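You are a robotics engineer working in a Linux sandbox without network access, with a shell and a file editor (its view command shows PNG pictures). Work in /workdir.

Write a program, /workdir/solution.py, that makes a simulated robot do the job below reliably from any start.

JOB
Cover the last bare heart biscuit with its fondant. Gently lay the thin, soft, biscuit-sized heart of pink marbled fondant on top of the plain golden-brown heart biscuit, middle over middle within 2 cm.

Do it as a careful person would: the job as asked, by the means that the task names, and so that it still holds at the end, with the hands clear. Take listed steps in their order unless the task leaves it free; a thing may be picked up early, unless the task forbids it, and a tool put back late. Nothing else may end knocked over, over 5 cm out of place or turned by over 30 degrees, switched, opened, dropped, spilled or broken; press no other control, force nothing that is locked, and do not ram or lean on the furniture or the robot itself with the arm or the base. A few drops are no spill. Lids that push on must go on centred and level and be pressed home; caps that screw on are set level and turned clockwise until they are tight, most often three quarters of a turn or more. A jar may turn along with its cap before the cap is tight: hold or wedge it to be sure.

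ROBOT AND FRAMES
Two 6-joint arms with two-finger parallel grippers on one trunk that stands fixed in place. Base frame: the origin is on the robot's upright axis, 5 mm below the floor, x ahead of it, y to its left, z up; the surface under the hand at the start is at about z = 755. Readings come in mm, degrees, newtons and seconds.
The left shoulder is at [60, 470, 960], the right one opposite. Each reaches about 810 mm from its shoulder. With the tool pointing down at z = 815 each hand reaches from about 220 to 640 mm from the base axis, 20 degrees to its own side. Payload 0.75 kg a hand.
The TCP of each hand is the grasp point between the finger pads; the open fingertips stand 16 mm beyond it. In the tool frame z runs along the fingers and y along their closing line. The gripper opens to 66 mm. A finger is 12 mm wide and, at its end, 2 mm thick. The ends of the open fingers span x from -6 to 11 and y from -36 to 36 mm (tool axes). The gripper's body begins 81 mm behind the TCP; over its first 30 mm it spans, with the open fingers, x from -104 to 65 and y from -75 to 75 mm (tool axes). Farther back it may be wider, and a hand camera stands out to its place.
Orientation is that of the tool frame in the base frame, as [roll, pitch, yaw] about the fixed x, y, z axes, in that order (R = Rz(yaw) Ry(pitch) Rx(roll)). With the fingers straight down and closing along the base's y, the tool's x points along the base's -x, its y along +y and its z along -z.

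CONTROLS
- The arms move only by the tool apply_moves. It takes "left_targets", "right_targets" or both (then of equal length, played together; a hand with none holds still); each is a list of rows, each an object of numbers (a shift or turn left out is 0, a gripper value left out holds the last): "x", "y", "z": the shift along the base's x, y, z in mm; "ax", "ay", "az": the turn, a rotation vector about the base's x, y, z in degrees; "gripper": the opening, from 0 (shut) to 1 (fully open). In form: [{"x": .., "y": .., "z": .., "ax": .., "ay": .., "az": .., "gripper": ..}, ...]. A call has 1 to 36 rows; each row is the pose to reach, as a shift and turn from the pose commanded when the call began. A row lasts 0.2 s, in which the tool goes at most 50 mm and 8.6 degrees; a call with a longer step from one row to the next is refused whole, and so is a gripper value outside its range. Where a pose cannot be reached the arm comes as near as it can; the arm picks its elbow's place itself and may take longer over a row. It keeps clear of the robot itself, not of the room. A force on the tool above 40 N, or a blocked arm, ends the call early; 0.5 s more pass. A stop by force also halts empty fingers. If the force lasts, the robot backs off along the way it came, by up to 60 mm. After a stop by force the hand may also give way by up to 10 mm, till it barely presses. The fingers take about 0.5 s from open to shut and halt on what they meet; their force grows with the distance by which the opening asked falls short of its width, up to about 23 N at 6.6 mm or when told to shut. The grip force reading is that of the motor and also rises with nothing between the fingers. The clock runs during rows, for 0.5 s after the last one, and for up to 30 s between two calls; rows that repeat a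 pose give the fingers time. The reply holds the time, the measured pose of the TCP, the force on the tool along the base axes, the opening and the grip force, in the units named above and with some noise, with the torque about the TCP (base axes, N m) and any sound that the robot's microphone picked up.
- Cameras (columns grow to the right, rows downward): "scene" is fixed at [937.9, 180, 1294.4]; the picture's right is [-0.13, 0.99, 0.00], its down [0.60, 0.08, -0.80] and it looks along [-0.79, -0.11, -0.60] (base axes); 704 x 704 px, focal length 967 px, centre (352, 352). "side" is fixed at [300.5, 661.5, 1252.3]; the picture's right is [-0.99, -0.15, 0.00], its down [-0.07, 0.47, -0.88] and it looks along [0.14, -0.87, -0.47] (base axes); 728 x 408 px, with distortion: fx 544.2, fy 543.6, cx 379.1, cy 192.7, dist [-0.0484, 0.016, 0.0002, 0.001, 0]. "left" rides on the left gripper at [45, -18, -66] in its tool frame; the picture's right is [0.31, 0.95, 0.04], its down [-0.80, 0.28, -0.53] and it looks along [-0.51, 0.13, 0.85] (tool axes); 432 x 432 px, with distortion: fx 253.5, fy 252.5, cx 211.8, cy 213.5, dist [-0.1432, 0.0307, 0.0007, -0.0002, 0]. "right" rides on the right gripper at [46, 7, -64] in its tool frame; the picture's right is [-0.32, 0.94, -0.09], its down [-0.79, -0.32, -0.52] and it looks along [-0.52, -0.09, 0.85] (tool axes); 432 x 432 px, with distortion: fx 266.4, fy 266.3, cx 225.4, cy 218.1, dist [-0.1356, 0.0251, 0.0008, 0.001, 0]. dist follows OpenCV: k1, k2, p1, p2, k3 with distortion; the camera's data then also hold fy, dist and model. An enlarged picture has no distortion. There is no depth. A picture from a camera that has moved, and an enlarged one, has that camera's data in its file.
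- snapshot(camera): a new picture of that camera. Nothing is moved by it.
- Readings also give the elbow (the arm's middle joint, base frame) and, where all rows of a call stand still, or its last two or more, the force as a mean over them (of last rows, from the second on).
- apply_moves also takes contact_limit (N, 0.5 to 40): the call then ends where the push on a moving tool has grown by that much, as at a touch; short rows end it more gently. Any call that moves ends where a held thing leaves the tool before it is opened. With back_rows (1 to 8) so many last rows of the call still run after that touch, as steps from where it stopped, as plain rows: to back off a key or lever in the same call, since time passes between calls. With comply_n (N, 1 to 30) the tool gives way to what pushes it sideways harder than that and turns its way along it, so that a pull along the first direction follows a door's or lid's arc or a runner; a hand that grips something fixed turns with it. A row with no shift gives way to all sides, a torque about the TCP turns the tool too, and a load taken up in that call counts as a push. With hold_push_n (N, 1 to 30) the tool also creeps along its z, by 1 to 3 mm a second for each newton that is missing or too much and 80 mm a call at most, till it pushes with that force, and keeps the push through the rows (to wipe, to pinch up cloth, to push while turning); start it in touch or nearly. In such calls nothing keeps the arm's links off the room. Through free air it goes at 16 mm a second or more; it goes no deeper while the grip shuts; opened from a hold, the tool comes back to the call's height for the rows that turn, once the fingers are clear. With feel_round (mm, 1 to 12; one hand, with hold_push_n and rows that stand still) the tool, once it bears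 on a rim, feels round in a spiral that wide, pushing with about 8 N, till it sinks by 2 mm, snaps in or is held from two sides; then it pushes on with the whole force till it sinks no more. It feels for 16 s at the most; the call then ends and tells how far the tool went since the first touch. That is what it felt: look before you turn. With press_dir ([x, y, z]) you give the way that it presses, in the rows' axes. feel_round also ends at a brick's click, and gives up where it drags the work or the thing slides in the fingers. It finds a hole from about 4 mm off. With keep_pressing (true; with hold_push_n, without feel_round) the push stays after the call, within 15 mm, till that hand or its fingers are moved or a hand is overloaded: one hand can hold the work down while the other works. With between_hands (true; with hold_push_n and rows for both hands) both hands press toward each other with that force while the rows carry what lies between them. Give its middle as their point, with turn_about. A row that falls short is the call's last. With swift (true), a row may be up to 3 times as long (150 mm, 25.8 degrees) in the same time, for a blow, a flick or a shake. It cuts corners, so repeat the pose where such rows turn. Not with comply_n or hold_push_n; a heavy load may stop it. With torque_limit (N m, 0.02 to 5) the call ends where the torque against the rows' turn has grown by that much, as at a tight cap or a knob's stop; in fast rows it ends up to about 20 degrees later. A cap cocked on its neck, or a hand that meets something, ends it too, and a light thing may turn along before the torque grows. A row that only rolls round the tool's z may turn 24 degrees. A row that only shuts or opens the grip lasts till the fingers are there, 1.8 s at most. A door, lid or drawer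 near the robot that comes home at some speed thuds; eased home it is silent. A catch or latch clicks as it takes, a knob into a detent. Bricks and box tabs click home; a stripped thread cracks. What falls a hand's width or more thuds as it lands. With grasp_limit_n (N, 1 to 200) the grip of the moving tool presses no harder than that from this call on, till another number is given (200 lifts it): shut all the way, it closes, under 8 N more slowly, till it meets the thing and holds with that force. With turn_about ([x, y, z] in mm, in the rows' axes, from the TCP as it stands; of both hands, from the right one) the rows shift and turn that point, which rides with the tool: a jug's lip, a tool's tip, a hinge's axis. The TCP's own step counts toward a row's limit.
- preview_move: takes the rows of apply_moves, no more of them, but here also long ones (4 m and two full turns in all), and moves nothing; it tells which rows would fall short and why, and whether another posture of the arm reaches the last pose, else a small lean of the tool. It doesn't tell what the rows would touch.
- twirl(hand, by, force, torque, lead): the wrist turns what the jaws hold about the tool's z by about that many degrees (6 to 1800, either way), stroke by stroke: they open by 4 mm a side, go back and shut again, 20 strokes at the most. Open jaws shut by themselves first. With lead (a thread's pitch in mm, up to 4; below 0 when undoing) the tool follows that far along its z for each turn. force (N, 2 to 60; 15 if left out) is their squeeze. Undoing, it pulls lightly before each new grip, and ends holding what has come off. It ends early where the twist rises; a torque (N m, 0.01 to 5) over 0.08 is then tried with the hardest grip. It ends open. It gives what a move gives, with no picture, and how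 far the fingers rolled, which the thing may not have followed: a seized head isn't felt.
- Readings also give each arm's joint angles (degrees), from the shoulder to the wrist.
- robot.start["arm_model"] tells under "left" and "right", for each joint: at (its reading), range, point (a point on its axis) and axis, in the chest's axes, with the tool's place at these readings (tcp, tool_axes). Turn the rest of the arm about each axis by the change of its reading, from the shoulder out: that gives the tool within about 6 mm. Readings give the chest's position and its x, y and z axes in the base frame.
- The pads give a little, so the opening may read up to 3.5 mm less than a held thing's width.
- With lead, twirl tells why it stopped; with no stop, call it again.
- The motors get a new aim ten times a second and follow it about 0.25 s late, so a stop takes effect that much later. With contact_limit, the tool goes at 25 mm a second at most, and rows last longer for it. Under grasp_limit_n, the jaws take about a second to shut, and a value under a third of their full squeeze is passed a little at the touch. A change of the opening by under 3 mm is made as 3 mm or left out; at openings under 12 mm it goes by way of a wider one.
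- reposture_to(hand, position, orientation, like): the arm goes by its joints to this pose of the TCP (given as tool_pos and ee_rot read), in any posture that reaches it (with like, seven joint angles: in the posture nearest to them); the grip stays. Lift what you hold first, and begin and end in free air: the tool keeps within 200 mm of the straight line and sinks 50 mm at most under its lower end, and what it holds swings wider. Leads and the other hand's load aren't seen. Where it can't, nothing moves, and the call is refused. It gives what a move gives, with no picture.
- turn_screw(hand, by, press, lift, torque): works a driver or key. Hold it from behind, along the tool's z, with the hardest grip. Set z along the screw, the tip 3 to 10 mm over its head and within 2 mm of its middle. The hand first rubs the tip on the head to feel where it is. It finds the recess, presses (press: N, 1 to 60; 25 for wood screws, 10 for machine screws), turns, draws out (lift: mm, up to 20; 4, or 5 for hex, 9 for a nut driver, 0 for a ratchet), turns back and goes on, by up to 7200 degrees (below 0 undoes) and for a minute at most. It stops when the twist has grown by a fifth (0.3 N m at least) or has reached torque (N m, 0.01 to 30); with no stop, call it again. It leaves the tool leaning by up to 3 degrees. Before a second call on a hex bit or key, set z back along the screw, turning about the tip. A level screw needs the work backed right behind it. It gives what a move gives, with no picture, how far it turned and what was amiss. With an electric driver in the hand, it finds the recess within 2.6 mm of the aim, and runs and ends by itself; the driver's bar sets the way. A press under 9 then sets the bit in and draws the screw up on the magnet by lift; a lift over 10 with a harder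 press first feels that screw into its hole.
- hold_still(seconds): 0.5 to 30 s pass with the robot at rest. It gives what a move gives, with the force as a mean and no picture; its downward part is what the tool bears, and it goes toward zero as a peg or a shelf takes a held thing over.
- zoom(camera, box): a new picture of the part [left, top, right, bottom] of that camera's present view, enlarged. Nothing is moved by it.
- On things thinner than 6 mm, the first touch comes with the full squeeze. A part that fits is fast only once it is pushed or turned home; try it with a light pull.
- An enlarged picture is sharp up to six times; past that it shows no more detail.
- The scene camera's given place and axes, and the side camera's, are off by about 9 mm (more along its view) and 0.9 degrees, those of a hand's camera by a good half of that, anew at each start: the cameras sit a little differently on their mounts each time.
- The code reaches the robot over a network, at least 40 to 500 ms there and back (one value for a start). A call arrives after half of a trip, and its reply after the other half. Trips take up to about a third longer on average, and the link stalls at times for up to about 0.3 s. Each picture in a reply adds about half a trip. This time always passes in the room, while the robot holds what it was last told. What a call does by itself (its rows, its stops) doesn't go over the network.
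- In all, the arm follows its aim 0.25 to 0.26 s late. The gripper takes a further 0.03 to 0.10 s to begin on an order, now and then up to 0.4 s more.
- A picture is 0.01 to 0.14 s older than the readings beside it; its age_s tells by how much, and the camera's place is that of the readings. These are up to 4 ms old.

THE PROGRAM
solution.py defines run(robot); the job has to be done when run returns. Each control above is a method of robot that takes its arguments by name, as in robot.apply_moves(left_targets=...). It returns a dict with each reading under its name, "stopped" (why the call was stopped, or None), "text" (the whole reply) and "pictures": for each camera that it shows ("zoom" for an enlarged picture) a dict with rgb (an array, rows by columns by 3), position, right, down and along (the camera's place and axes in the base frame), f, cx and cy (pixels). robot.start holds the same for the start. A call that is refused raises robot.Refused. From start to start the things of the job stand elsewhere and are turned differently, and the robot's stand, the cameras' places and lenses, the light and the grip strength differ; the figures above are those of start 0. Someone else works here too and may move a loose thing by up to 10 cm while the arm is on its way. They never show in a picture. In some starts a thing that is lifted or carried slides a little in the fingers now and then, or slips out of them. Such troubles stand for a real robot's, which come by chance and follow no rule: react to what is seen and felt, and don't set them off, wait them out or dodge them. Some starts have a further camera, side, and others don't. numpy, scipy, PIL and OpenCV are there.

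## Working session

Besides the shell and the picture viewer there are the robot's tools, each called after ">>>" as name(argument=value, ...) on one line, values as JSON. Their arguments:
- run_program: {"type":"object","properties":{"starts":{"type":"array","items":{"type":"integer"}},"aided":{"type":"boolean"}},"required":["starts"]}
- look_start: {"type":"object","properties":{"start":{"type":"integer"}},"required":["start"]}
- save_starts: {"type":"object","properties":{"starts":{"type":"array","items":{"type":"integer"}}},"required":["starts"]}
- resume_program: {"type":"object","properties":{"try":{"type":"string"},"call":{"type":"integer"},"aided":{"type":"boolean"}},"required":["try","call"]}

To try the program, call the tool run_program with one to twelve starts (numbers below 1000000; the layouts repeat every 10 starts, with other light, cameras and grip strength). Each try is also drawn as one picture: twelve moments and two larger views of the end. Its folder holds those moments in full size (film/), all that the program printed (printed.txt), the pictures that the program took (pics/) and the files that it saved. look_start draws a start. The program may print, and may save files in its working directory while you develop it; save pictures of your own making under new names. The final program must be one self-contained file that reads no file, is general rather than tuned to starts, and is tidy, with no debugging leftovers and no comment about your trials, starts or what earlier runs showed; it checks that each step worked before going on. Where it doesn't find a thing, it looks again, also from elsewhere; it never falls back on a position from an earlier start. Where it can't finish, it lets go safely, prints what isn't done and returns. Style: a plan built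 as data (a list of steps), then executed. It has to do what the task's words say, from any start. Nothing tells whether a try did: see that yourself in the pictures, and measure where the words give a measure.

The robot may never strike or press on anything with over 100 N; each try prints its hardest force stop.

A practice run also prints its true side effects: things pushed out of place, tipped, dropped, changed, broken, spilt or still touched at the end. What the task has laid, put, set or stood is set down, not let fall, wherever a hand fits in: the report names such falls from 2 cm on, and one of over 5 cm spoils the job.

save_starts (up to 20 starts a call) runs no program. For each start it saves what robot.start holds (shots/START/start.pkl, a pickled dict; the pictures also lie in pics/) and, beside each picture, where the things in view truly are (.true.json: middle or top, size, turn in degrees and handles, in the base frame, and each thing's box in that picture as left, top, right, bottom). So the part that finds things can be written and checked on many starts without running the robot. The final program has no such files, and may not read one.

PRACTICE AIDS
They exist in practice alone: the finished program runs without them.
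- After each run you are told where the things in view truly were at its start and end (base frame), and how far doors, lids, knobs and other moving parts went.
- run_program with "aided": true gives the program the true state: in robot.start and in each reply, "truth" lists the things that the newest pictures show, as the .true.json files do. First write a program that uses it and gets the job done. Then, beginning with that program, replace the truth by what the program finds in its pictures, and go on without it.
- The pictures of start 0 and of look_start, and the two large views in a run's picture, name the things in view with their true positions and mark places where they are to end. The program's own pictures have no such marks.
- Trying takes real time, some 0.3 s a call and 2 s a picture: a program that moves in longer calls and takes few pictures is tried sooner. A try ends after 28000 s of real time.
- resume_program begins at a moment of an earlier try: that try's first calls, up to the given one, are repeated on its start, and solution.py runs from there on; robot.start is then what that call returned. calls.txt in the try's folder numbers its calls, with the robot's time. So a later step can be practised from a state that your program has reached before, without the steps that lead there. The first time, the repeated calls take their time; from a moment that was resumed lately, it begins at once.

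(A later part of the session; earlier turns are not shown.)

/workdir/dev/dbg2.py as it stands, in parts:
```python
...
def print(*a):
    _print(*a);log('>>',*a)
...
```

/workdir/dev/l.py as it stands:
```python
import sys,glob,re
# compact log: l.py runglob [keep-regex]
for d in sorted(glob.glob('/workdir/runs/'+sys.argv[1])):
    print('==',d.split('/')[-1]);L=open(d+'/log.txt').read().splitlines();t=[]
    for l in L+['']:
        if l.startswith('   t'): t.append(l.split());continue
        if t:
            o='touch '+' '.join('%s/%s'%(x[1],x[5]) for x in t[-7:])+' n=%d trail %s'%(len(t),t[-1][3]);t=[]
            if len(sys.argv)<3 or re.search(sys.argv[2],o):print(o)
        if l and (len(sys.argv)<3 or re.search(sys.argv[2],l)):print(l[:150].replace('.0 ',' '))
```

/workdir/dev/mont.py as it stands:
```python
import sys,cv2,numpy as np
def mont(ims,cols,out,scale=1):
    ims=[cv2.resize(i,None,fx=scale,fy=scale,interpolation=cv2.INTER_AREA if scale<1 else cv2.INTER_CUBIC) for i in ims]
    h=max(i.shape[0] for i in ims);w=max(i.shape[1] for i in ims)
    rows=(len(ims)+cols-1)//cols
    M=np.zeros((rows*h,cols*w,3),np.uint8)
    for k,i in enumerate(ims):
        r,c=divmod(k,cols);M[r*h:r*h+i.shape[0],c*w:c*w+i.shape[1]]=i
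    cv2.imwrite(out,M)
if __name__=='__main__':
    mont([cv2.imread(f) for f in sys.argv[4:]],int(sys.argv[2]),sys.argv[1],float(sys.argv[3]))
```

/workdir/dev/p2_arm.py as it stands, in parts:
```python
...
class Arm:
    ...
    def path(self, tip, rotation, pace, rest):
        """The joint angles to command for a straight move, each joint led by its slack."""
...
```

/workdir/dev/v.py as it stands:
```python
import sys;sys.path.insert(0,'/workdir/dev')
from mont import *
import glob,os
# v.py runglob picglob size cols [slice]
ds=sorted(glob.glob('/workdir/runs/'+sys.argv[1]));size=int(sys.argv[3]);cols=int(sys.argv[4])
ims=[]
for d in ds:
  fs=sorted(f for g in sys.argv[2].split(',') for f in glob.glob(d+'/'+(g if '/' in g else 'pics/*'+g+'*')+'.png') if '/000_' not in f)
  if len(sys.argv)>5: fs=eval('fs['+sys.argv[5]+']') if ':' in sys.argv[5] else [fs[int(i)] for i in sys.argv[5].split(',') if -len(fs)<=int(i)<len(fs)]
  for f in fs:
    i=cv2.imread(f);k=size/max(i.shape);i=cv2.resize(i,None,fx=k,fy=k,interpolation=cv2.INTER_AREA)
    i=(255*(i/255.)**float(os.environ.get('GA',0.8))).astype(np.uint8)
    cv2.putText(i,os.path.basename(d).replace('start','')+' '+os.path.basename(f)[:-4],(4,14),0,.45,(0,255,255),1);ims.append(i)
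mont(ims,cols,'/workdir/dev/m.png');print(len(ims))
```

>>> run_program(starts=[30,31,32,33,34,35,36,37,38,39])

```text
start 30: the program ran to its end; ended at 103 s after 78 calls; force stops 0; side effects: none; picture: runs/024_start30/film.png
truly, at the start (base frame, mm): fondant heart middle [559.0, 58.0, 764.0]; plain heart biscuit middle [483.0, 80.0, 776.0], turned -9.0 degrees; teddy bear biscuit middle [422.0, 223.0, 776.0], turned 96.0 degrees; cooling rack middle [445.0, 164.0, 764.0], turned 49.0 degrees; teddy bear biscuit middle [468.0, 182.0, 776.0], turned 96.0 degrees; phone stand middle [426.0, -168.0, 977.0], turned 19.0 degrees; teddy bear biscuit middle [461.0, 272.0, 776.0], turned 96.0 degrees; water pot middle [342.0, 269.0, 772.0], turned 98.0 degrees; teddy bear biscuit middle [510.0, 229.0, 776.0], turned 96.0 degrees; stitching wheel middle [293.0, -69.0, 760.0], turned -85.0 degrees; teddy bear biscuit middle [591.0, 233.0, 776.0], turned 96.0 degrees; toothed wheel middle [286.0, 2.0, 759.0], turned to -0.0 degrees (shut 0.0, open 360.0); water brush middle [408.0, 429.0, 760.0], turned 52.0 degrees; fondant board middle [633.0, 24.0, 759.0], turned 33.0 degrees; dusting brush middle [603.0, 397.0, 760.0], turned 108.0 degrees; fondant smoother middle [513.0, -306.0, 779.0], turned 62.0 degrees
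truly, at the end (base frame, mm): fondant heart middle [486.0, 84.0, 781.0]; plain heart biscuit middle [483.0, 80.0, 776.0], turned -9.0 degrees; cooling rack middle [445.0, 164.0, 764.0], turned 49.0 degrees; teddy bear biscuit middle [468.0, 182.0, 776.0], turned 96.0 degrees; teddy bear biscuit middle [510.0, 229.0, 776.0], turned 96.0 degrees; teddy bear biscuit middle [422.0, 223.0, 776.0], turned 96.0 degrees; fondant board middle [633.0, 24.0, 759.0], turned 33.0 degrees; teddy bear biscuit middle [591.0, 233.0, 776.0], turned 96.0 degrees; teddy bear biscuit middle [461.0, 272.0, 776.0], turned 96.0 degrees; phone stand middle [426.0, -168.0, 977.0], turned 19.0 degrees; toothed wheel middle [286.0, 2.0, 759.0], turned to -0.0 degrees (shut 0.0, open 360.0); water pot middle [342.0, 269.0, 772.0], turned 98.0 degrees; stitching wheel middle [293.0, -69.0, 760.0], turned -85.0 degrees; teddy bear cutter middle [660.0, -172.0, 763.0], turned 61.0 degrees; heart cutter middle [753.0, -119.0, 765.0], turned 144.0 degrees; fondant smoother middle [513.0, -306.0, 779.0], turned 62.0 degrees
truly, parts that move: toothed wheel turns from 0 (shut) to 360 (open) degrees: -0 at the start, -0 to -0 on the way, -0 at the end
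Done: the fondant lies on the biscuit.

start 31: the program ran to its end; ended at 110 s after 77 calls; force stops 0; side effects: none; picture: runs/024_start31/film.png
truly, at the start (base frame, mm): fondant heart middle [574.0, 1.0, 749.0]; plain heart biscuit middle [503.0, 31.0, 761.0], turned -91.0 degrees; phone stand arm middle [484.0, -304.0, 1214.0], turned to 0.0 degrees (shut 0.0, open 170.0); water pot middle [314.0, 172.0, 756.0], turned 141.0 degrees; teddy bear biscuit middle [435.0, 165.0, 761.0], turned 96.0 degrees; cooling rack middle [459.0, 106.0, 749.0], turned 50.0 degrees; teddy bear biscuit middle [481.0, 124.0, 761.0], turned 96.0 degrees; teddy bear biscuit middle [473.0, 215.0, 761.0], turned 96.0 degrees; toothed wheel middle [310.0, -51.0, 744.0], turned to -0.0 degrees (shut 0.0, open 360.0); teddy bear biscuit middle [523.0, 172.0, 761.0], turned 96.0 degrees; water brush middle [390.0, 309.0, 745.0], turned 74.0 degrees; phone stand middle [453.0, -213.0, 972.0], turned 44.0 degrees; phone clamp middle [511.0, -410.0, 1204.0], slid to -0.0 (shut 0.0, open 27.0); stitching wheel middle [301.0, -122.0, 745.0], turned -98.0 degrees; teddy bear biscuit middle [604.0, 177.0, 761.0], turned 96.0 degrees; lustre dust pot middle [582.0, 346.0, 745.0], turned 117.0 degrees
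truly, at the end (base frame, mm): fondant heart middle [509.0, 31.0, 767.0]; plain heart biscuit middle [504.0, 31.0, 761.0], turned -91.0 degrees; teddy bear biscuit middle [481.0, 124.0, 761.0], turned 96.0 degrees; cooling rack middle [459.0, 106.0, 749.0], turned 50.0 degrees; teddy bear biscuit middle [523.0, 172.0, 761.0], turned 96.0 degrees; teddy bear biscuit middle [435.0, 165.0, 761.0], turned 96.0 degrees; teddy bear biscuit middle [604.0, 177.0, 761.0], turned 96.0 degrees; fondant board middle [648.0, -33.0, 743.0], turned 34.0 degrees; teddy bear biscuit middle [473.0, 215.0, 761.0], turned 96.0 degrees; phone stand middle [449.0, -209.0, 971.0], turned 44.0 degrees; toothed wheel middle [310.0, -51.0, 744.0], turned to -0.0 degrees (shut 0.0, open 360.0); water pot middle [314.0, 172.0, 756.0], turned 141.0 degrees; stitching wheel middle [301.0, -122.0, 745.0], turned -98.0 degrees; phone stand arm middle [476.0, -296.0, 1215.0], turned to 0.0 degrees (shut 0.0, open 170.0); water brush middle [390.0, 309.0, 745.0], turned 74.0 degrees; lustre dust pot middle [582.0, 346.0, 745.0], turned 117.0 degrees
truly, parts that move: phone stand arm turns from 0 (shut) to 170 (open) degrees: 0 at the start, 0 to 0 on the way, 0 at the end; toothed wheel turns from 0 (shut) to 360 (open) degrees: -0 at the start, -0 to -0 on the way, -0 at the end; phone clamp slides from 0 (shut) to 27 (open) mm: -0 at the start, -0 to -0 on the way, -0 at the end
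Done: the fondant lies on the biscuit.

start 32: the program ran to its end; ended at 106 s after 79 calls; force stops 0; side effects: none; picture: runs/024_start32/film.png
truly, at the start (base frame, mm): fondant heart middle [575.0, -98.0, 761.0]; plain heart biscuit middle [440.0, -65.0, 773.0], turned 49.0 degrees; water pot middle [405.0, 144.0, 769.0], turned 75.0 degrees; teddy bear biscuit middle [466.0, 87.0, 773.0], turned 86.0 degrees; phone stand middle [414.0, -280.0, 979.0], turned 3.0 degrees; teddy bear biscuit middle [512.0, 130.0, 773.0], turned 86.0 degrees; cooling rack middle [479.0, 25.0, 761.0], turned 40.0 degrees; teddy bear biscuit middle [505.0, 40.0, 773.0], turned 86.0 degrees; water brush middle [446.0, 222.0, 757.0], turned 14.0 degrees; teddy bear biscuit middle [554.0, 79.0, 773.0], turned 86.0 degrees; stitching wheel middle [279.0, -145.0, 757.0], turned -89.0 degrees; toothed wheel middle [279.0, -73.0, 756.0], turned to -0.0 degrees (shut 0.0, open 360.0); teddy bear biscuit middle [635.0, 70.0, 773.0], turned 86.0 degrees; lustre dust pot middle [626.0, 250.0, 758.0], turned 37.0 degrees; ball tool middle [560.0, -390.0, 757.0], turned 82.0 degrees; fondant board middle [643.0, -143.0, 756.0], turned 24.0 degrees
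truly, at the end (base frame, mm): fondant heart middle [442.0, -58.0, 778.0]; plain heart biscuit middle [440.0, -65.0, 773.0], turned 49.0 degrees; cooling rack middle [479.0, 25.0, 761.0], turned 40.0 degrees; teddy bear biscuit middle [505.0, 40.0, 773.0], turned 86.0 degrees; teddy bear biscuit middle [466.0, 87.0, 773.0], turned 86.0 degrees; teddy bear biscuit middle [554.0, 79.0, 773.0], turned 86.0 degrees; toothed wheel middle [279.0, -73.0, 756.0], turned to -0.0 degrees (shut 0.0, open 360.0); phone stand middle [414.0, -280.0, 979.0], turned 3.0 degrees; stitching wheel middle [279.0, -145.0, 757.0], turned -89.0 degrees; teddy bear biscuit middle [512.0, 130.0, 773.0], turned 86.0 degrees; water pot middle [405.0, 144.0, 769.0], turned 75.0 degrees; fondant board middle [643.0, -143.0, 756.0], turned 24.0 degrees; teddy bear biscuit middle [635.0, 70.0, 773.0], turned 86.0 degrees; water brush middle [446.0, 222.0, 757.0], turned 14.0 degrees; ball tool middle [560.0, -390.0, 757.0], turned 82.0 degrees; lustre dust pot middle [626.0, 250.0, 758.0], turned 37.0 degrees
truly, parts that move: toothed wheel turns from 0 (shut) to 360 (open) degrees: -0 at the start, -0 to -0 on the way, -0 at the end
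Done: the fondant lies on the biscuit.

start 33: the program ran to its end; ended at 142 s after 115 calls; force stops 1, the hardest at 40 N; side effects: none; picture: runs/024_start33/film.png
truly, at the start (base frame, mm): fondant heart middle [590.0, 34.0, 758.0]; plain heart biscuit middle [501.0, 38.0, 770.0], turned -72.0 degrees; water pot middle [356.0, 212.0, 765.0], turned 96.0 degrees; teddy bear biscuit middle [453.0, 199.0, 770.0], turned 96.0 degrees; cooling rack middle [476.0, 139.0, 758.0], turned 49.0 degrees; stitching wheel middle [317.0, -103.0, 754.0], turned -82.0 degrees; toothed wheel middle [308.0, -32.0, 753.0], turned to -0.0 degrees (shut 0.0, open 360.0); phone stand middle [448.0, -175.0, 970.0], turned 18.0 degrees; teddy bear biscuit middle [499.0, 158.0, 770.0], turned 96.0 degrees; teddy bear biscuit middle [491.0, 248.0, 770.0], turned 96.0 degrees; teddy bear biscuit middle [541.0, 205.0, 770.0], turned 96.0 degrees; water brush middle [412.0, 351.0, 754.0], turned 52.0 degrees; teddy bear biscuit middle [622.0, 209.0, 770.0], turned 96.0 degrees; lustre dust pot middle [524.0, 432.0, 754.0], turned 88.0 degrees
truly, at the end (base frame, mm): fondant heart middle [510.0, 31.0, 775.0]; plain heart biscuit middle [501.0, 38.0, 770.0], turned -72.0 degrees; cooling rack middle [476.0, 139.0, 758.0], turned 49.0 degrees; teddy bear biscuit middle [499.0, 158.0, 770.0], turned 96.0 degrees; teddy bear biscuit middle [453.0, 199.0, 770.0], turned 96.0 degrees; phone stand middle [448.0, -175.0, 970.0], turned 18.0 degrees; teddy bear biscuit middle [541.0, 205.0, 770.0], turned 96.0 degrees; fondant board middle [664.0, 0.0, 752.0], turned 33.0 degrees; toothed wheel middle [308.0, -32.0, 753.0], turned to -0.0 degrees (shut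 0.0, open 360.0); teddy bear biscuit middle [622.0, 209.0, 770.0], turned 96.0 degrees; teddy bear biscuit middle [491.0, 248.0, 770.0], turned 96.0 degrees; stitching wheel middle [317.0, -103.0, 754.0], turned -82.0 degrees; water pot middle [356.0, 212.0, 765.0], turned 96.0 degrees; teddy bear cutter middle [761.0, -180.0, 757.0], turned 62.0 degrees; water brush middle [412.0, 351.0, 754.0], turned 52.0 degrees; heart cutter middle [796.0, -128.0, 759.0], turned 72.0 degrees
truly, parts that move: toothed wheel turns from 0 (shut) to 360 (open) degrees: -0 at the start, -0 to -0 on the way, -0 at the end
Done: the fondant lies on the biscuit.

start 34: the program ran to its end; ended at 109 s after 77 calls; force stops 0; side effects: none; picture: runs/024_start34/film.png
truly, at the start (base frame, mm): fondant heart middle [581.0, 9.0, 756.0]; plain heart biscuit middle [500.0, 38.0, 769.0], turned 18.0 degrees; phone stand arm middle [447.0, -267.0, 1179.0], turned to 0.0 degrees (shut 0.0, open 170.0); water pot middle [323.0, 214.0, 764.0], turned 94.0 degrees; teddy bear biscuit middle [444.0, 175.0, 769.0], turned 96.0 degrees; phone stand middle [458.0, -186.0, 957.0], turned 20.0 degrees; cooling rack middle [467.0, 115.0, 757.0], turned 49.0 degrees; teddy bear biscuit middle [490.0, 134.0, 769.0], turned 96.0 degrees; teddy bear biscuit middle [483.0, 224.0, 769.0], turned 96.0 degrees; stitching wheel middle [315.0, -112.0, 753.0], turned -66.0 degrees; phone clamp middle [431.0, -366.0, 1172.0], slid to -0.0 (shut 0.0, open 25.0); toothed wheel middle [287.0, -47.0, 752.0], turned to -0.0 degrees (shut 0.0, open 360.0); teddy bear biscuit middle [532.0, 181.0, 769.0], turned 96.0 degrees; water brush middle [466.0, 354.0, 752.0], turned 4.0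 degrees; teddy bear biscuit middle [613.0, 185.0, 769.0], turned 96.0 degrees; fondant smoother middle [538.0, -357.0, 772.0], turned 101.0 degrees
truly, at the end (base frame, mm): fondant heart middle [502.0, 42.0, 775.0]; plain heart biscuit middle [500.0, 38.0, 769.0], turned 18.0 degrees; cooling rack middle [467.0, 115.0, 757.0], turned 49.0 degrees; teddy bear biscuit middle [490.0, 134.0, 769.0], turned 96.0 degrees; teddy bear biscuit middle [532.0, 181.0, 769.0], turned 96.0 degrees; teddy bear biscuit middle [444.0, 175.0, 769.0], turned 96.0 degrees; fondant board middle [655.0, -25.0, 751.0], turned 33.0 degrees; teddy bear biscuit middle [483.0, 224.0, 769.0], turned 96.0 degrees; teddy bear biscuit middle [613.0, 185.0, 769.0], turned 96.0 degrees; phone stand middle [458.0, -186.0, 957.0], turned 20.0 degrees; phone stand arm middle [447.0, -267.0, 1179.0], turned to 0.0 degrees (shut 0.0, open 170.0); toothed wheel middle [287.0, -47.0, 752.0], turned to -0.0 degrees (shut 0.0, open 360.0); phone clamp middle [431.0, -366.0, 1172.0], slid to -0.0 (shut 0.0, open 25.0); stitching wheel middle [315.0, -112.0, 753.0], turned -66.0 degrees; water pot middle [323.0, 214.0, 764.0], turned 94.0 degrees; water brush middle [466.0, 354.0, 752.0], turned 4.0 degrees
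truly, parts that move: phone stand arm turns from 0 (shut) to 170 (open) degrees: 0 at the start, 0 to 0 on the way, 0 at the end; phone clamp slides from 0 (shut) to 25 (open) mm: -0 at the start, -0 to -0 on the way, -0 at the end; toothed wheel turns from 0 (shut) to 360 (open) degrees: -0 at the start, -0 to -0 on the way, -0 at the end
Done: the fondant lies on the biscuit.

start 35: the program ran to its end; ended at 230 s after 149 calls; force stops 0; side effects: none; picture: runs/024_start35/film.png
truly, at the start (base frame, mm): fondant heart middle [599.0, -34.0, 759.0]; plain heart biscuit middle [566.0, 29.0, 772.0], turned 96.0 degrees; water pot middle [400.0, 183.0, 767.0], turned 85.0 degrees; phone stand middle [457.0, -215.0, 978.0], turned 30.0 degrees; teddy bear biscuit middle [493.0, 153.0, 772.0], turned 85.0 degrees; stitching wheel middle [313.0, -92.0, 755.0], turned -95.0 degrees; toothed wheel middle [320.0, -21.0, 754.0], turned to -0.0 degrees (shut 0.0, open 360.0); teddy bear biscuit middle [540.0, 194.0, 772.0], turned 85.0 degrees; cooling rack middle [505.0, 90.0, 760.0], turned 39.0 degrees; teddy bear biscuit middle [531.0, 104.0, 772.0], turned 85.0 degrees; teddy bear biscuit middle [581.0, 143.0, 772.0], turned 85.0 degrees; water brush middle [508.0, 329.0, 755.0], turned 25.0 degrees; teddy bear biscuit middle [662.0, 132.0, 772.0], turned 85.0 degrees; lustre dust pot middle [637.0, 336.0, 756.0], turned 106.0 degrees; fondant smoother middle [492.0, -384.0, 775.0], turned 103.0 degrees; ball tool middle [571.0, -367.0, 756.0], turned 93.0 degrees
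truly, at the end (base frame, mm): fondant heart middle [569.0, 33.0, 777.0]; plain heart biscuit middle [566.0, 29.0, 772.0], turned 96.0 degrees; teddy bear biscuit middle [531.0, 104.0, 772.0], turned 85.0 degrees; cooling rack middle [505.0, 90.0, 760.0], turned 39.0 degrees; teddy bear biscuit middle [581.0, 143.0, 772.0], turned 85.0 degrees; teddy bear biscuit middle [493.0, 153.0, 772.0], turned 85.0 degrees; teddy bear biscuit middle [662.0, 132.0, 772.0], turned 85.0 degrees; teddy bear biscuit middle [540.0, 194.0, 772.0], turned 85.0 degrees; fondant board middle [665.0, -81.0, 754.0], turned 23.0 degrees; water pot middle [400.0, 183.0, 767.0], turned 85.0 degrees; phone stand middle [457.0, -215.0, 978.0], turned 30.0 degrees; toothed wheel middle [320.0, -21.0, 754.0], turned to -0.0 degrees (shut 0.0, open 360.0); stitching wheel middle [313.0, -92.0, 755.0], turned -95.0 degrees; water brush middle [508.0, 329.0, 755.0], turned 25.0 degrees; teddy bear cutter middle [681.0, -278.0, 759.0], turned 100.0 degrees; fondant smoother middle [492.0, -384.0, 775.0], turned 103.0 degrees
truly, parts that move: toothed wheel turns from 0 (shut) to 360 (open) degrees: -0 at the start, -0 to -0 on the way, -0 at the end
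Couldn't check that it lies middle over middle: the fondant isn't seen on the biscuit
Done: the fondant lies on the biscuit.

start 36: the program ran to its end; ended at 105 s after 74 calls; force stops 0; side effects: none; picture: runs/024_start36/film.png
truly, at the start (base frame, mm): fondant heart middle [588.0, -14.0, 765.0]; plain heart biscuit middle [448.0, -19.0, 777.0], turned -146.0 degrees; phone stand arm middle [387.0, -279.0, 1203.0], turned to 0.0 degrees (shut 0.0, open 170.0); phone stand middle [437.0, -210.0, 973.0], turned -9.0 degrees; stitching wheel middle [319.0, -81.0, 761.0], turned -79.0 degrees; water pot middle [399.0, 228.0, 773.0], turned 110.0 degrees; toothed wheel middle [305.0, -12.0, 760.0], turned to -0.0 degrees (shut 0.0, open 360.0); teddy bear biscuit middle [469.0, 165.0, 777.0], turned 90.0 degrees; cooling rack middle [486.0, 104.0, 765.0], turned 43.0 degrees; teddy bear biscuit middle [510.0, 120.0, 777.0], turned 90.0 degrees; teddy bear biscuit middle [512.0, 210.0, 777.0], turned 90.0 degrees; teddy bear biscuit middle [557.0, 162.0, 777.0], turned 90.0 degrees; water brush middle [469.0, 317.0, 761.0], turned 11.0 degrees; teddy bear biscuit middle [638.0, 157.0, 777.0], turned 90.0 degrees; fondant smoother middle [526.0, -372.0, 780.0], turned 85.0 degrees; fondant board middle [658.0, -56.0, 760.0], turned 27.0 degrees
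truly, at the end (base frame, mm): fondant heart middle [452.0, -24.0, 783.0]; plain heart biscuit middle [448.0, -20.0, 777.0], turned -146.0 degrees; cooling rack middle [486.0, 104.0, 765.0], turned 43.0 degrees; teddy bear biscuit middle [510.0, 120.0, 777.0], turned 90.0 degrees; phone stand middle [437.0, -210.0, 973.0], turned -9.0 degrees; stitching wheel middle [319.0, -81.0, 761.0], turned -79.0 degrees; toothed wheel middle [305.0, -12.0, 760.0], turned to -0.0 degrees (shut 0.0, open 360.0); teddy bear biscuit middle [469.0, 165.0, 777.0], turned 90.0 degrees; fondant board middle [658.0, -56.0, 760.0], turned 27.0 degrees; teddy bear biscuit middle [557.0, 162.0, 777.0], turned 90.0 degrees; teddy bear biscuit middle [512.0, 210.0, 777.0], turned 90.0 degrees; teddy bear biscuit middle [638.0, 157.0, 777.0], turned 90.0 degrees; water pot middle [399.0, 228.0, 773.0], turned 110.0 degrees; water brush middle [469.0, 317.0, 761.0], turned 11.0 degrees; heart cutter middle [774.0, -193.0, 766.0], turned 58.0 degrees; fondant smoother middle [526.0, -372.0, 780.0], turned 85.0 degrees
truly, parts that move: phone stand arm turns from 0 (shut) to 170 (open) degrees: 0 at the start, 0 to 0 on the way, 0 at the end; toothed wheel turns from 0 (shut) to 360 (open) degrees: -0 at the start, -0 to -0 on the way, -0 at the end
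Done: the fondant lies on the biscuit.

start 37: the program ran to its end; ended at 95 s after 79 calls; force stops 0; side effects: none; picture: runs/024_start37/film.png
truly, at the start (base frame, mm): fondant heart middle [585.0, -33.0, 753.0]; plain heart biscuit middle [491.0, -15.0, 766.0], turned 53.0 degrees; phone stand middle [427.0, -245.0, 960.0], turned -1.0 degrees; water pot middle [378.0, 176.0, 761.0], turned 88.0 degrees; teddy bear biscuit middle [472.0, 150.0, 766.0], turned 88.0 degrees; cooling rack middle [487.0, 88.0, 754.0], turned 41.0 degrees; teddy bear biscuit middle [517.0, 193.0, 766.0], turned 88.0 degrees; teddy bear biscuit middle [512.0, 103.0, 766.0], turned 88.0 degrees; stitching wheel middle [299.0, -76.0, 749.0], turned -81.0 degrees; teddy bear biscuit middle [560.0, 144.0, 766.0], turned 88.0 degrees; toothed wheel middle [288.0, -6.0, 748.0], turned to -0.0 degrees (shut 0.0, open 360.0); phone stand arm middle [388.0, -320.0, 1188.0], turned to 0.0 degrees (shut 0.0, open 170.0); water brush middle [519.0, 339.0, 749.0], turned 33.0 degrees; teddy bear biscuit middle [641.0, 137.0, 766.0], turned 88.0 degrees; fondant smoother middle [495.0, -402.0, 769.0], turned 65.0 degrees; phone clamp middle [336.0, -408.0, 1181.0], slid to -0.0 (shut 0.0, open 25.0)
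truly, at the end (base frame, mm): fondant heart middle [491.0, -8.0, 771.0]; plain heart biscuit middle [491.0, -15.0, 766.0], turned 53.0 degrees; cooling rack middle [487.0, 88.0, 754.0], turned 41.0 degrees; teddy bear biscuit middle [512.0, 103.0, 766.0], turned 88.0 degrees; teddy bear biscuit middle [472.0, 150.0, 766.0], turned 88.0 degrees; teddy bear biscuit middle [560.0, 144.0, 766.0], turned 88.0 degrees; fondant board middle [654.0, -77.0, 748.0], turned 25.0 degrees; phone stand middle [427.0, -245.0, 960.0], turned -1.0 degrees; teddy bear biscuit middle [517.0, 193.0, 766.0], turned 88.0 degrees; stitching wheel middle [299.0, -76.0, 749.0], turned -81.0 degrees; teddy bear biscuit middle [641.0, 137.0, 766.0], turned 88.0 degrees; toothed wheel middle [288.0, -6.0, 748.0], turned to -0.0 degrees (shut 0.0, open 360.0); water pot middle [378.0, 176.0, 761.0], turned 88.0 degrees; teddy bear cutter middle [675.0, -268.0, 753.0], turned 58.0 degrees; heart cutter middle [765.0, -213.0, 755.0], turned 93.0 degrees; water brush middle [519.0, 339.0, 749.0], turned 33.0 degrees
truly, parts that move: toothed wheel turns from 0 (shut) to 360 (open) degrees: -0 at the start, -0 to -0 on the way, -0 at the end; phone stand arm turns from 0 (shut) to 170 (open) degrees: 0 at the start, 0 to 0 on the way, 0 at the end; phone clamp slides from 0 (shut) to 25 (open) mm: -0 at the start, -0 to -0 on the way, -0 at the end
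Done: the fondant lies on the biscuit.

start 38: the program ran to its end; ended at 110 s after 82 calls; force stops 0; side effects: none; picture: runs/024_start38/film.png
truly, at the start (base frame, mm): fondant heart middle [556.0, 62.0, 754.0]; plain heart biscuit middle [428.0, 24.0, 767.0], turned 164.0 degrees; phone stand middle [401.0, -162.0, 972.0], turned 24.0 degrees; teddy bear biscuit middle [419.0, 228.0, 767.0], turned 95.0 degrees; cooling rack middle [442.0, 168.0, 755.0], turned 49.0 degrees; teddy bear biscuit middle [465.0, 187.0, 767.0], turned 95.0 degrees; water pot middle [316.0, 269.0, 762.0], turned 106.0 degrees; teddy bear biscuit middle [458.0, 277.0, 767.0], turned 95.0 degrees; teddy bear biscuit middle [507.0, 234.0, 767.0], turned 95.0 degrees; stitching wheel middle [275.0, -43.0, 750.0], turned -92.0 degrees; toothed wheel middle [278.0, 29.0, 749.0], turned to -0.0 degrees (shut 0.0, open 360.0); teddy bear biscuit middle [589.0, 238.0, 767.0], turned 95.0 degrees; phone stand arm middle [397.0, -251.0, 1212.0], turned to 0.0 degrees (shut 0.0, open 170.0); water brush middle [402.0, 405.0, 750.0], turned 55.0 degrees; fondant board middle [630.0, 28.0, 749.0], turned 33.0 degrees; fondant smoother middle [521.0, -299.0, 770.0], turned 87.0 degrees
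truly, at the end (base frame, mm): fondant heart middle [425.0, 19.0, 771.0]; plain heart biscuit middle [428.0, 23.0, 767.0], turned 164.0 degrees; phone stand middle [401.0, -162.0, 972.0], turned 24.0 degrees; toothed wheel middle [278.0, 29.0, 749.0], turned to -0.0 degrees (shut 0.0, open 360.0); cooling rack middle [442.0, 168.0, 755.0], turned 49.0 degrees; stitching wheel middle [275.0, -43.0, 750.0], turned -92.0 degrees; teddy bear biscuit middle [465.0, 187.0, 767.0], turned 95.0 degrees; phone stand arm middle [397.0, -251.0, 1212.0], turned to 0.0 degrees (shut 0.0, open 170.0); fondant board middle [630.0, 28.0, 749.0], turned 33.0 degrees; teddy bear biscuit middle [419.0, 228.0, 767.0], turned 95.0 degrees; teddy bear biscuit middle [507.0, 234.0, 767.0], turned 95.0 degrees; teddy bear biscuit middle [458.0, 277.0, 767.0], turned 95.0 degrees; teddy bear biscuit middle [589.0, 238.0, 767.0], turned 95.0 degrees; water pot middle [316.0, 269.0, 762.0], turned 106.0 degrees; ball tool middle [591.0, -253.0, 751.0], turned 95.0 degrees; fondant smoother middle [521.0, -299.0, 770.0], turned 87.0 degrees
truly, parts that move: toothed wheel turns from 0 (shut) to 360 (open) degrees: -0 at the start, -0 to -0 on the way, -0 at the end; phone stand arm turns from 0 (shut) to 170 (open) degrees: 0 at the start, 0 to 0 on the way, 0 at the end
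Done: the fondant lies on the biscuit.

start 39: the program ran to its end; ended at 138 s after 80 calls; force stops 0; side effects: none; picture: runs/024_start39/film.png
truly, at the start (base frame, mm): fondant heart middle [560.0, -25.0, 757.0]; plain heart biscuit middle [441.0, 10.0, 769.0], turned -179.0 degrees; phone stand middle [390.0, -259.0, 955.0], turned 28.0 degrees; water pot middle [349.0, 179.0, 764.0], turned 128.0 degrees; stitching wheel middle [292.0, -116.0, 753.0], turned -62.0 degrees; teddy bear biscuit middle [430.0, 145.0, 769.0], turned 93.0 degrees; phone stand arm middle [391.0, -340.0, 1175.0], turned to 0.0 degrees (shut 0.0, open 170.0); cooling rack middle [450.0, 85.0, 757.0], turned 47.0 degrees; teddy bear biscuit middle [474.0, 102.0, 769.0], turned 93.0 degrees; toothed wheel middle [259.0, -52.0, 752.0], turned to -0.0 degrees (shut 0.0, open 360.0); teddy bear biscuit middle [470.0, 193.0, 769.0], turned 93.0 degrees; teddy bear biscuit middle [518.0, 148.0, 769.0], turned 93.0 degrees; water brush middle [430.0, 317.0, 753.0], turned 16.0 degrees; teddy bear biscuit middle [599.0, 149.0, 769.0], turned 93.0 degrees; fondant smoother middle [496.0, -391.0, 772.0], turned 88.0 degrees; fondant board middle [633.0, -62.0, 751.0], turned 31.0 degrees
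truly, at the end (base frame, mm): fondant heart middle [441.0, 8.0, 774.0]; plain heart biscuit middle [440.0, 9.0, 769.0], turned -179.0 degrees; cooling rack middle [450.0, 85.0, 757.0], turned 47.0 degrees; teddy bear biscuit middle [474.0, 102.0, 769.0], turned 93.0 degrees; teddy bear biscuit middle [430.0, 145.0, 769.0], turned 93.0 degrees; teddy bear biscuit middle [518.0, 148.0, 769.0], turned 93.0 degrees; teddy bear biscuit middle [470.0, 193.0, 769.0], turned 93.0 degrees; water pot middle [349.0, 179.0, 764.0], turned 128.0 degrees; toothed wheel middle [259.0, -52.0, 752.0], turned to -0.0 degrees (shut 0.0, open 360.0); stitching wheel middle [292.0, -116.0, 753.0], turned -62.0 degrees; teddy bear biscuit middle [599.0, 149.0, 769.0], turned 93.0 degrees; fondant board middle [633.0, -62.0, 751.0], turned 31.0 degrees; phone stand middle [390.0, -259.0, 955.0], turned 28.0 degrees; water brush middle [430.0, 317.0, 753.0], turned 16.0 degrees; teddy bear cutter middle [684.0, -229.0, 756.0], turned 84.0 degrees; heart cutter middle [756.0, -209.0, 758.0], turned 67.0 degrees
truly, parts that move: phone stand arm turns from 0 (shut) to 170 (open) degrees: 0 at the start, 0 to 0 on the way, 0 at the end; toothed wheel turns from 0 (shut) to 360 (open) degrees: -0 at the start, -0 to -0 on the way, -0 at the end
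Done: the fondant lies on the biscuit.
```

```bash
cd /workdir && python3 dev/v.py '024_*' zoom 300 5 -1 && python3 dev/l.py '024_*' 'RESULT|>>|STOP|survey|^left|^right|pinched' && cut -c1-150 runs/024_start31/moves.txt | grep -v -E 'descend|clings' 
```

```text
10
== 024_start30
survey [424 -160 762.0] [550.6 69.6 761.0] [487.3 89.6 775.0]
left 16 0.00 0.00
right 50 36 12.0
left 16 0.00 0.00
pinched [1.7 -2.4 0.0] 1.10 lean 18.2 twist 135.1
RESULT miss 0.75 [0.8 -0 -0.0] [-0.1 2.6 5.0] 0.03 0.00 agree 0.72 area 2663.5
>> Done: the fondant lies on the biscuit.
== 024_start31
survey [452 -192 762.0] [580.2 12.7 761.0] [527 36.6 775.0]
left 32 16 0.00
right 44 30 0.00
left 32 16 0.00
pinched [0.5 2.6 -0.0] 0.00 lean 37 twist 137.1
RESULT miss 6 [6 0.8 -0.0] [-3.2 -5.1 5.0] 0.19 0.01 agree 0.54 area 2584.0
>> Done: the fondant lies on the biscuit.
== 024_start32
survey [432 -276 762.0] [573.7 -105.2 761.0] [449.2 -74.6 775.0]
right 22 0.00 0.00
right 22 0.00 0.00
pinched [-2.5 0.1 0.0] 0.00 lean 22.6 twist 91.6
RESULT miss 4.2 [3 3 -0.0] [3.7 1.5 5.0] 0.18 0.00 agree 0.77 area 2548.8
>> Done: the fondant lies on the biscuit.
== 024_start33
survey [444 -172 762.0] [580 15.8 761.0] [507.3 42 775.0]
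left 32 12 0.00
right 50 28 0.00
left 32 12 0.00
STOP [-1.3 1.9 -3.1] stopped in row 4 (left hand): the force on the tool passed its limit at 40 N (the readings are from after the stop); the commande
pinched [-1.7 -2.8 0.0] 0.00 lean 33.2 twist 136.9
RESULT miss 9 [6.8 -6 -0.0] [13.6 -1.4 5.0] 0.22 0.00 agree 0.89 area 2844.5
>> Done: the fondant lies on the biscuit.
== 024_start34
survey [448 -192 762.0] [565.6 -10.9 761.0] [493.9 17.4 775.0]
left 34 14 0.00
right 36 20 0.00
left 34 14 0.00
pinched [-2.2 0.8 0.0] 2.2 lean 35.2 twist 136.2
RESULT miss 2.2 [2.2 -0 -0.0] [5 1.1 5.0] 0.27 0.01 agree 0.34 area 1922.5
>> Done: the fondant lies on the biscuit.
== 024_start35
survey [460 -196 762.0] [598.6 -23.6 761.0] [568.7 42.2 775.0]
left 50 24 0.00
right 46 42 0.00
right 46 42 0.00
pinched [1.1 -2.2 0.0] 0.00 lean 44.9 twist 76.5
>> Couldn't check that it lies middle over middle: the fondant isn't seen on the biscuit
left 22 24 0.00
right 36 38 0.00
left 22 24 0.00
pinched [2.9 -1.5 0.0] 0.00 lean 24 twist 151.2
RESULT miss 6 [6 0.8 -0.0] [5.7 1.6 5.0] 0.20 0.01 agree 0.64 area 2171.8
>> Done: the fondant lies on the biscuit.
== 024_start36
survey [424 -216 762.0] [589.5 -33.8 761.0] [451 -36.1 775.0]
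left 48 18 4.0
right 44 2 0.00
right 44 2 0.00
pinched [-4 -0.3 0.0] 0.00 lean 42.9 twist 77.7
RESULT miss 10.2 [3 -9.8 -0.0] [-10.1 4.1 5.0] 0.22 0.00 agree 0.42 area 1875.2
>> Done: the fondant lies on the biscuit.
== 024_start37
survey [432 -240 762.0] [573 -28 761.0] [491 -6.7 775.0]
left 42 18 0.00
right 30 16 0.00
right 30 16 0.00
pinched [-0.9 2.8 0.0] 0.00 lean 34.7 twist 69.9
RESULT miss 3 [-0 3 -0.0] [-0.7 -0.5 5.0] 0.14 0.00 agree 0.60 area 2457.5
>> Done: the fondant lies on the biscuit.
== 024_start38
survey [396 -140 762.0] [548.3 65.2 761.0] [433.7 34.4 775.0]
left 16 0.00 0.00
left 16 0.00 0.00
pinched [3.1 -2.1 0.0] 0.00 lean 18.5 twist 133.4
RESULT miss 3.1 [0.8 -3 -0.0] [-2.5 -0.9 5.0] 0.08 0.01 agree 0.88 area 2600.2
>> Done: the fondant lies on the biscuit.
== 024_start39
survey [392 -244 762.0] [557.2 -30.5 761.0] [450.1 -3.2 775.0]
left 38 10 0.00
right 32 8 0.00
right 32 8 0.00
pinched [-3.2 -4 0.0] 1.70 lean 34.8 twist 80.2
RESULT miss 3.1 [3 0.8 -0.0] [-0.4 -2.2 5.0] 0.27 0.00 agree 0.63 area 2475.5
>> Done: the fondant lies on the biscuit.
r travel 3 [296.0 -103.1 1113.3] F [9.6 13.6 9.1] 19.0 q [7.0 69.0 -3.2 89.7] lag [-1.3 0.5 -0.0 -0.3] +-+--+ 66.0
r travel 12 [217.4 -251.1 996.2] F [6.4 8.6 2.7] 11.1 q [-16.0 116.1 0.2 78.9] lag [0.1 0.4 0.2 -0.6] --++-- 66.0
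l travel 17 [551.9 35.4 828.0] F [-15.2 12.4 4.0] 20.0 q [49.4 58.7 2.0 41.1] lag [0.5 -1.2 -1.8 0.1] -+-+-+ 43.9
l travel 4 [563.8 20.2 782.8] F [-20.3 17.6 4.2] 27.2 q [56.3 55.3 -0.9 34.8] lag [1.0 -2.5 -1.7 0.6] ++---- 43.9
l travel 2 [576.9 13.4 776.6] F [-15.5 13.2 4.9] 20.9 q [59.1 52.1 0.9 32.6] lag [0.9 -2.3 -1.7 0.8] -+-+-+ 22.1
l pinch 3 [579.9 6.8 744.0] F [-19.6 17.6 9.4] 28.0 q [64.1 48.8 0.9 30.1] lag [1.2 -1.2 -2.4 0.3] ++---+ 0.00
l pinch 3 [579.9 6.8 744.0] F [-22.4 19.6 9.5] 31.2 q [64.1 48.8 0.9 30.1] lag [1.2 -1.2 -2.4 0.3] ++---+ 0.00
l lift 8 [575.1 12.3 747.9] F [18.1 -17.5 -11.0] 27.5 q [62.6 50.4 0.4 31.7] lag [-1.9 -1.3 -1.9 0.9] +-+-++ 0.00
l lift 11 [581.6 5.7 798.0] F [11.1 -10.5 -7.4] 17.0 q [58.7 49.0 0.8 34.9] lag [-1.9 -1.7 -1.6 0.8] +--+++ 0.00
l sight_biscuit 20 [525.7 118.0 799.3] F [15.0 -11.3 -6.5] 19.9 q [36.5 92.8 -2.4 13.3] lag [-1.7 -0.1 -5.6 -0.2] --+--- 0.00
l line_up 13 [511.2 42.4 787.7] F [-13.8 16.5 3.8] 21.8 q [44.2 80.3 -22.9 20.5] lag [0.5 -1.2 -2.0 0.6] ++--+- 0.00
l release 3 [519.8 39.8 762.0] F [-11.6 12.9 8.1] 19.2 q [48.2 78.4 -21.0 17.0] lag [1.2 -1.5 -1.5 0.8] -+---- 7.9
l ease_up 5 [517.3 41.9 762.5] F [14.3 -15.2 -8.9] 22.7 q [47.8 78.8 -20.1 17.7] lag [-1.6 -0.8 -1.5 1.3] --++++ 7.9
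l ease_up 5 [518.4 41.2 766.4] F [-3.2 2.4 -8.0] 8.9 q [47.6 78.2 -18.9 18.6] lag [-1.7 -2.0 -1.5 1.4] ---+++ 7.9
l ease_up 5 [520.4 39.4 772.7] F [-3.4 3.1 -8.5] 9.7 q [47.3 77.3 -18.0 19.8] lag [-1.8 -1.6 -1.6 1.2] ---+++ 7.9
l ease_up 5 [517.0 37.4 780.3] F [15.5 -14.9 -10.1] 23.8 q [46.3 77.6 -17.7 20.6] lag [-1.8 -0.5 -1.8 0.8] +-++++ 7.9
l ease_up 5 [520.6 41.9 785.9] F [13.1 -16.0 -8.9] 22.5 q [45.6 77.6 -15.8 21.3] lag [-1.8 -0.5 -2.3 0.6] --++++ 8.2
l inspect 7 [511.8 51.1 812.0] F [-25.2 23.6 -0.6] 34.5 q [56.9 42.5 -1.2 69.1] lag [1.3 -2.7 -0.7 1.2] -+-+++ 44.4
l rise 6 [513.6 49.8 837.7] F [-3.8 4.2 -8.5] 10.2 q [56.7 38.0 -1.1 73.9] lag [-2.2 -0.7 -0.7 0.0] ---+++ 44.4
l rise 5 [514.0 48.8 901.9] F [24.4 -23.0 2.2] 33.6 q [44.5 50.2 0.3 65.2] lag [-2.4 0.5 -1.0 -0.6] --++-+ 44.4
```

View /workdir/dev/m.png

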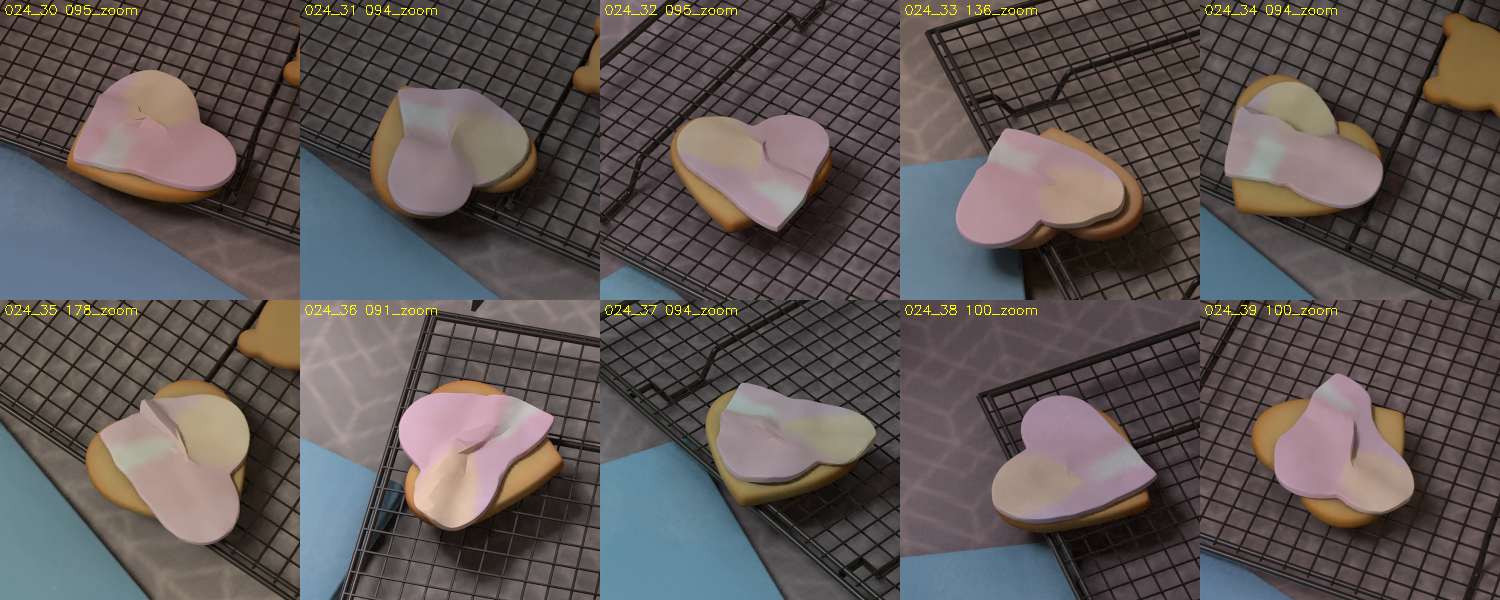

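View /workdir/runs/024_start31/film.png

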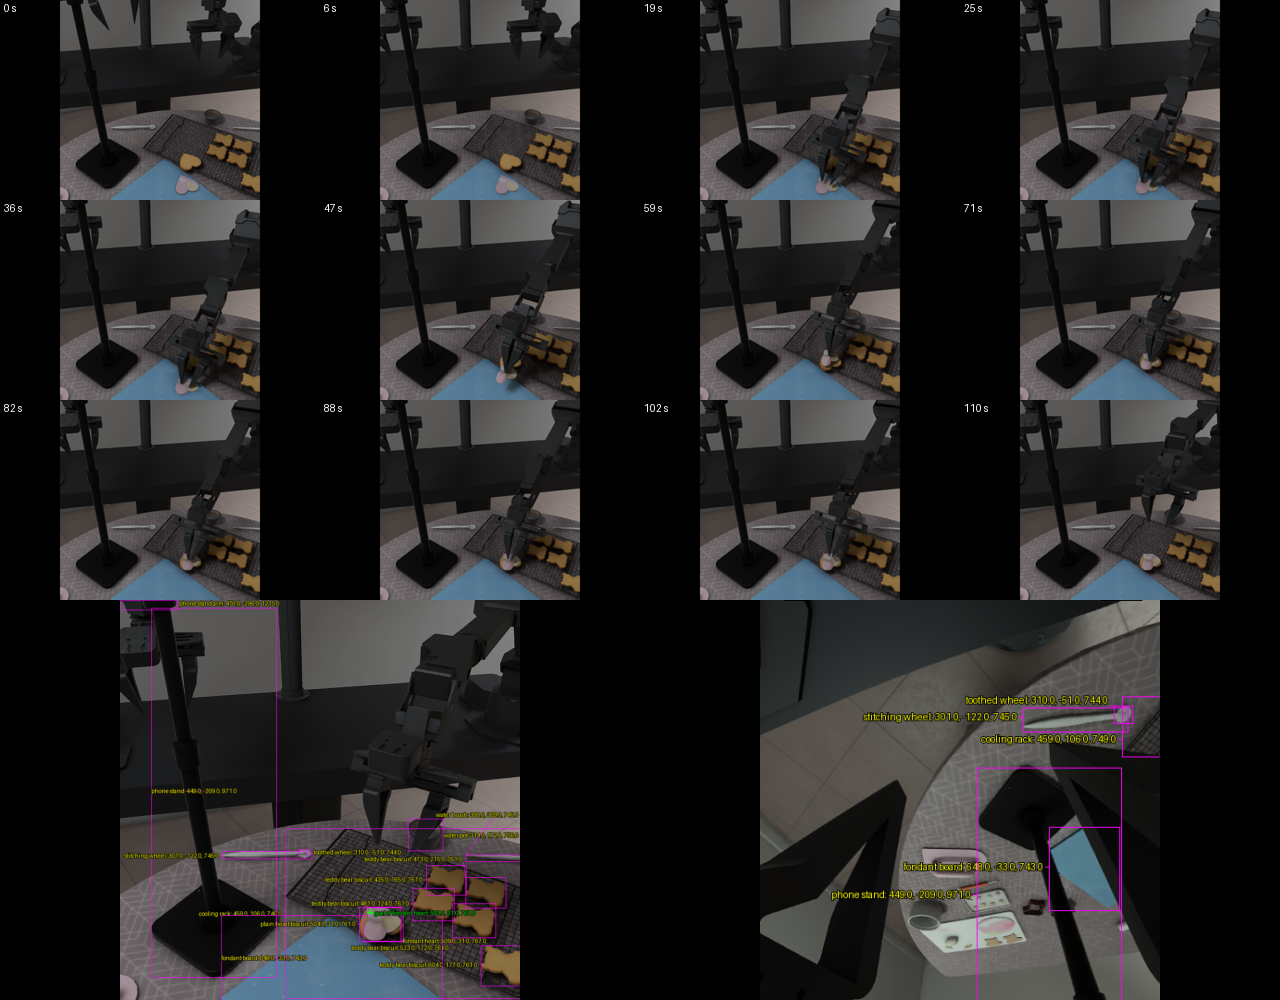

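```bash
cd /workdir && ls runs/024_start31 runs/024_start31/film | head -40; ls runs/024_start31/pics | head; head -8 runs/024_start31/calls.txt | cut -c1-300; cat runs/024_start31/pics/000_right.json | head -c 600; python3 - <<'E'
import cv2,glob,numpy as np,sys
sys.path.insert(0,'dev')
from mont import *
d='runs/024_start31/'
fs=sorted(glob.glob(d+'pics/00[0-2]_scene.png'))+sorted(glob.glob(d+'film/*'))[:3]+sorted(glob.glob(d+'pics/000_right.png'))+sorted(glob.glob(d+'pics/000_side.png'))
print(fs)
ims=[]
for f in fs:
    i=cv2.imread(f);k=420/max(i.shape);i=cv2.resize(i,None,fx=k,fy=k);ims.append((255*(i/255.)**.5).astype(np.uint8))
mont(ims,3,'dev/m.png')
E
```

```text
runs/024_start31:
calls.txt
data.pkl
film
film.png
log.txt
moves.txt
pics
printed.txt
solution.py

runs/024_start31/film:
00_0s.png
01_6s.png
02_19s.png
03_25s.png
04_36s.png
05_47s.png
06_59s.png
07_71s.png
08_82s.png
09_88s.png
10_102s.png
11_110s.png
000_left.json
000_left.png
000_right.json
000_right.png
000_scene.json
000_scene.png
000_side.json
000_side.png
001_scene.json
001_scene.png
1 0.7 s snapshot
2 3.0 s apply_moves
3 6.2 s apply_moves
4 10.4 s apply_moves
5 10.6 s snapshot
6 12.8 s apply_moves
7 13.0 s snapshot
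8 14.7 s apply_moves
{"position": [275.8, -122.5, 1188.5], "right": [0.2915, 0.9407, 0.1738], "down": [0.6479, -0.3279, 0.6876], "along": [0.7037, -0.0878, -0.705], "f": 250.4, "cx": 213.9, "cy": 227.4, "fy": 251.0, "dist": [-0.1193, 0.037, 0.0003, -0.0002, 0], "model": "radial", "age_s": 0.087}['runs/024_start31/pics/000_scene.png', 'runs/024_start31/pics/001_scene.png', 'runs/024_start31/film/00_0s.png', 'runs/024_start31/film/01_6s.png', 'runs/024_start31/film/02_19s.png', 'runs/024_start31/pics/000_right.png', 'runs/024_start31/pics/000_side.png']
```

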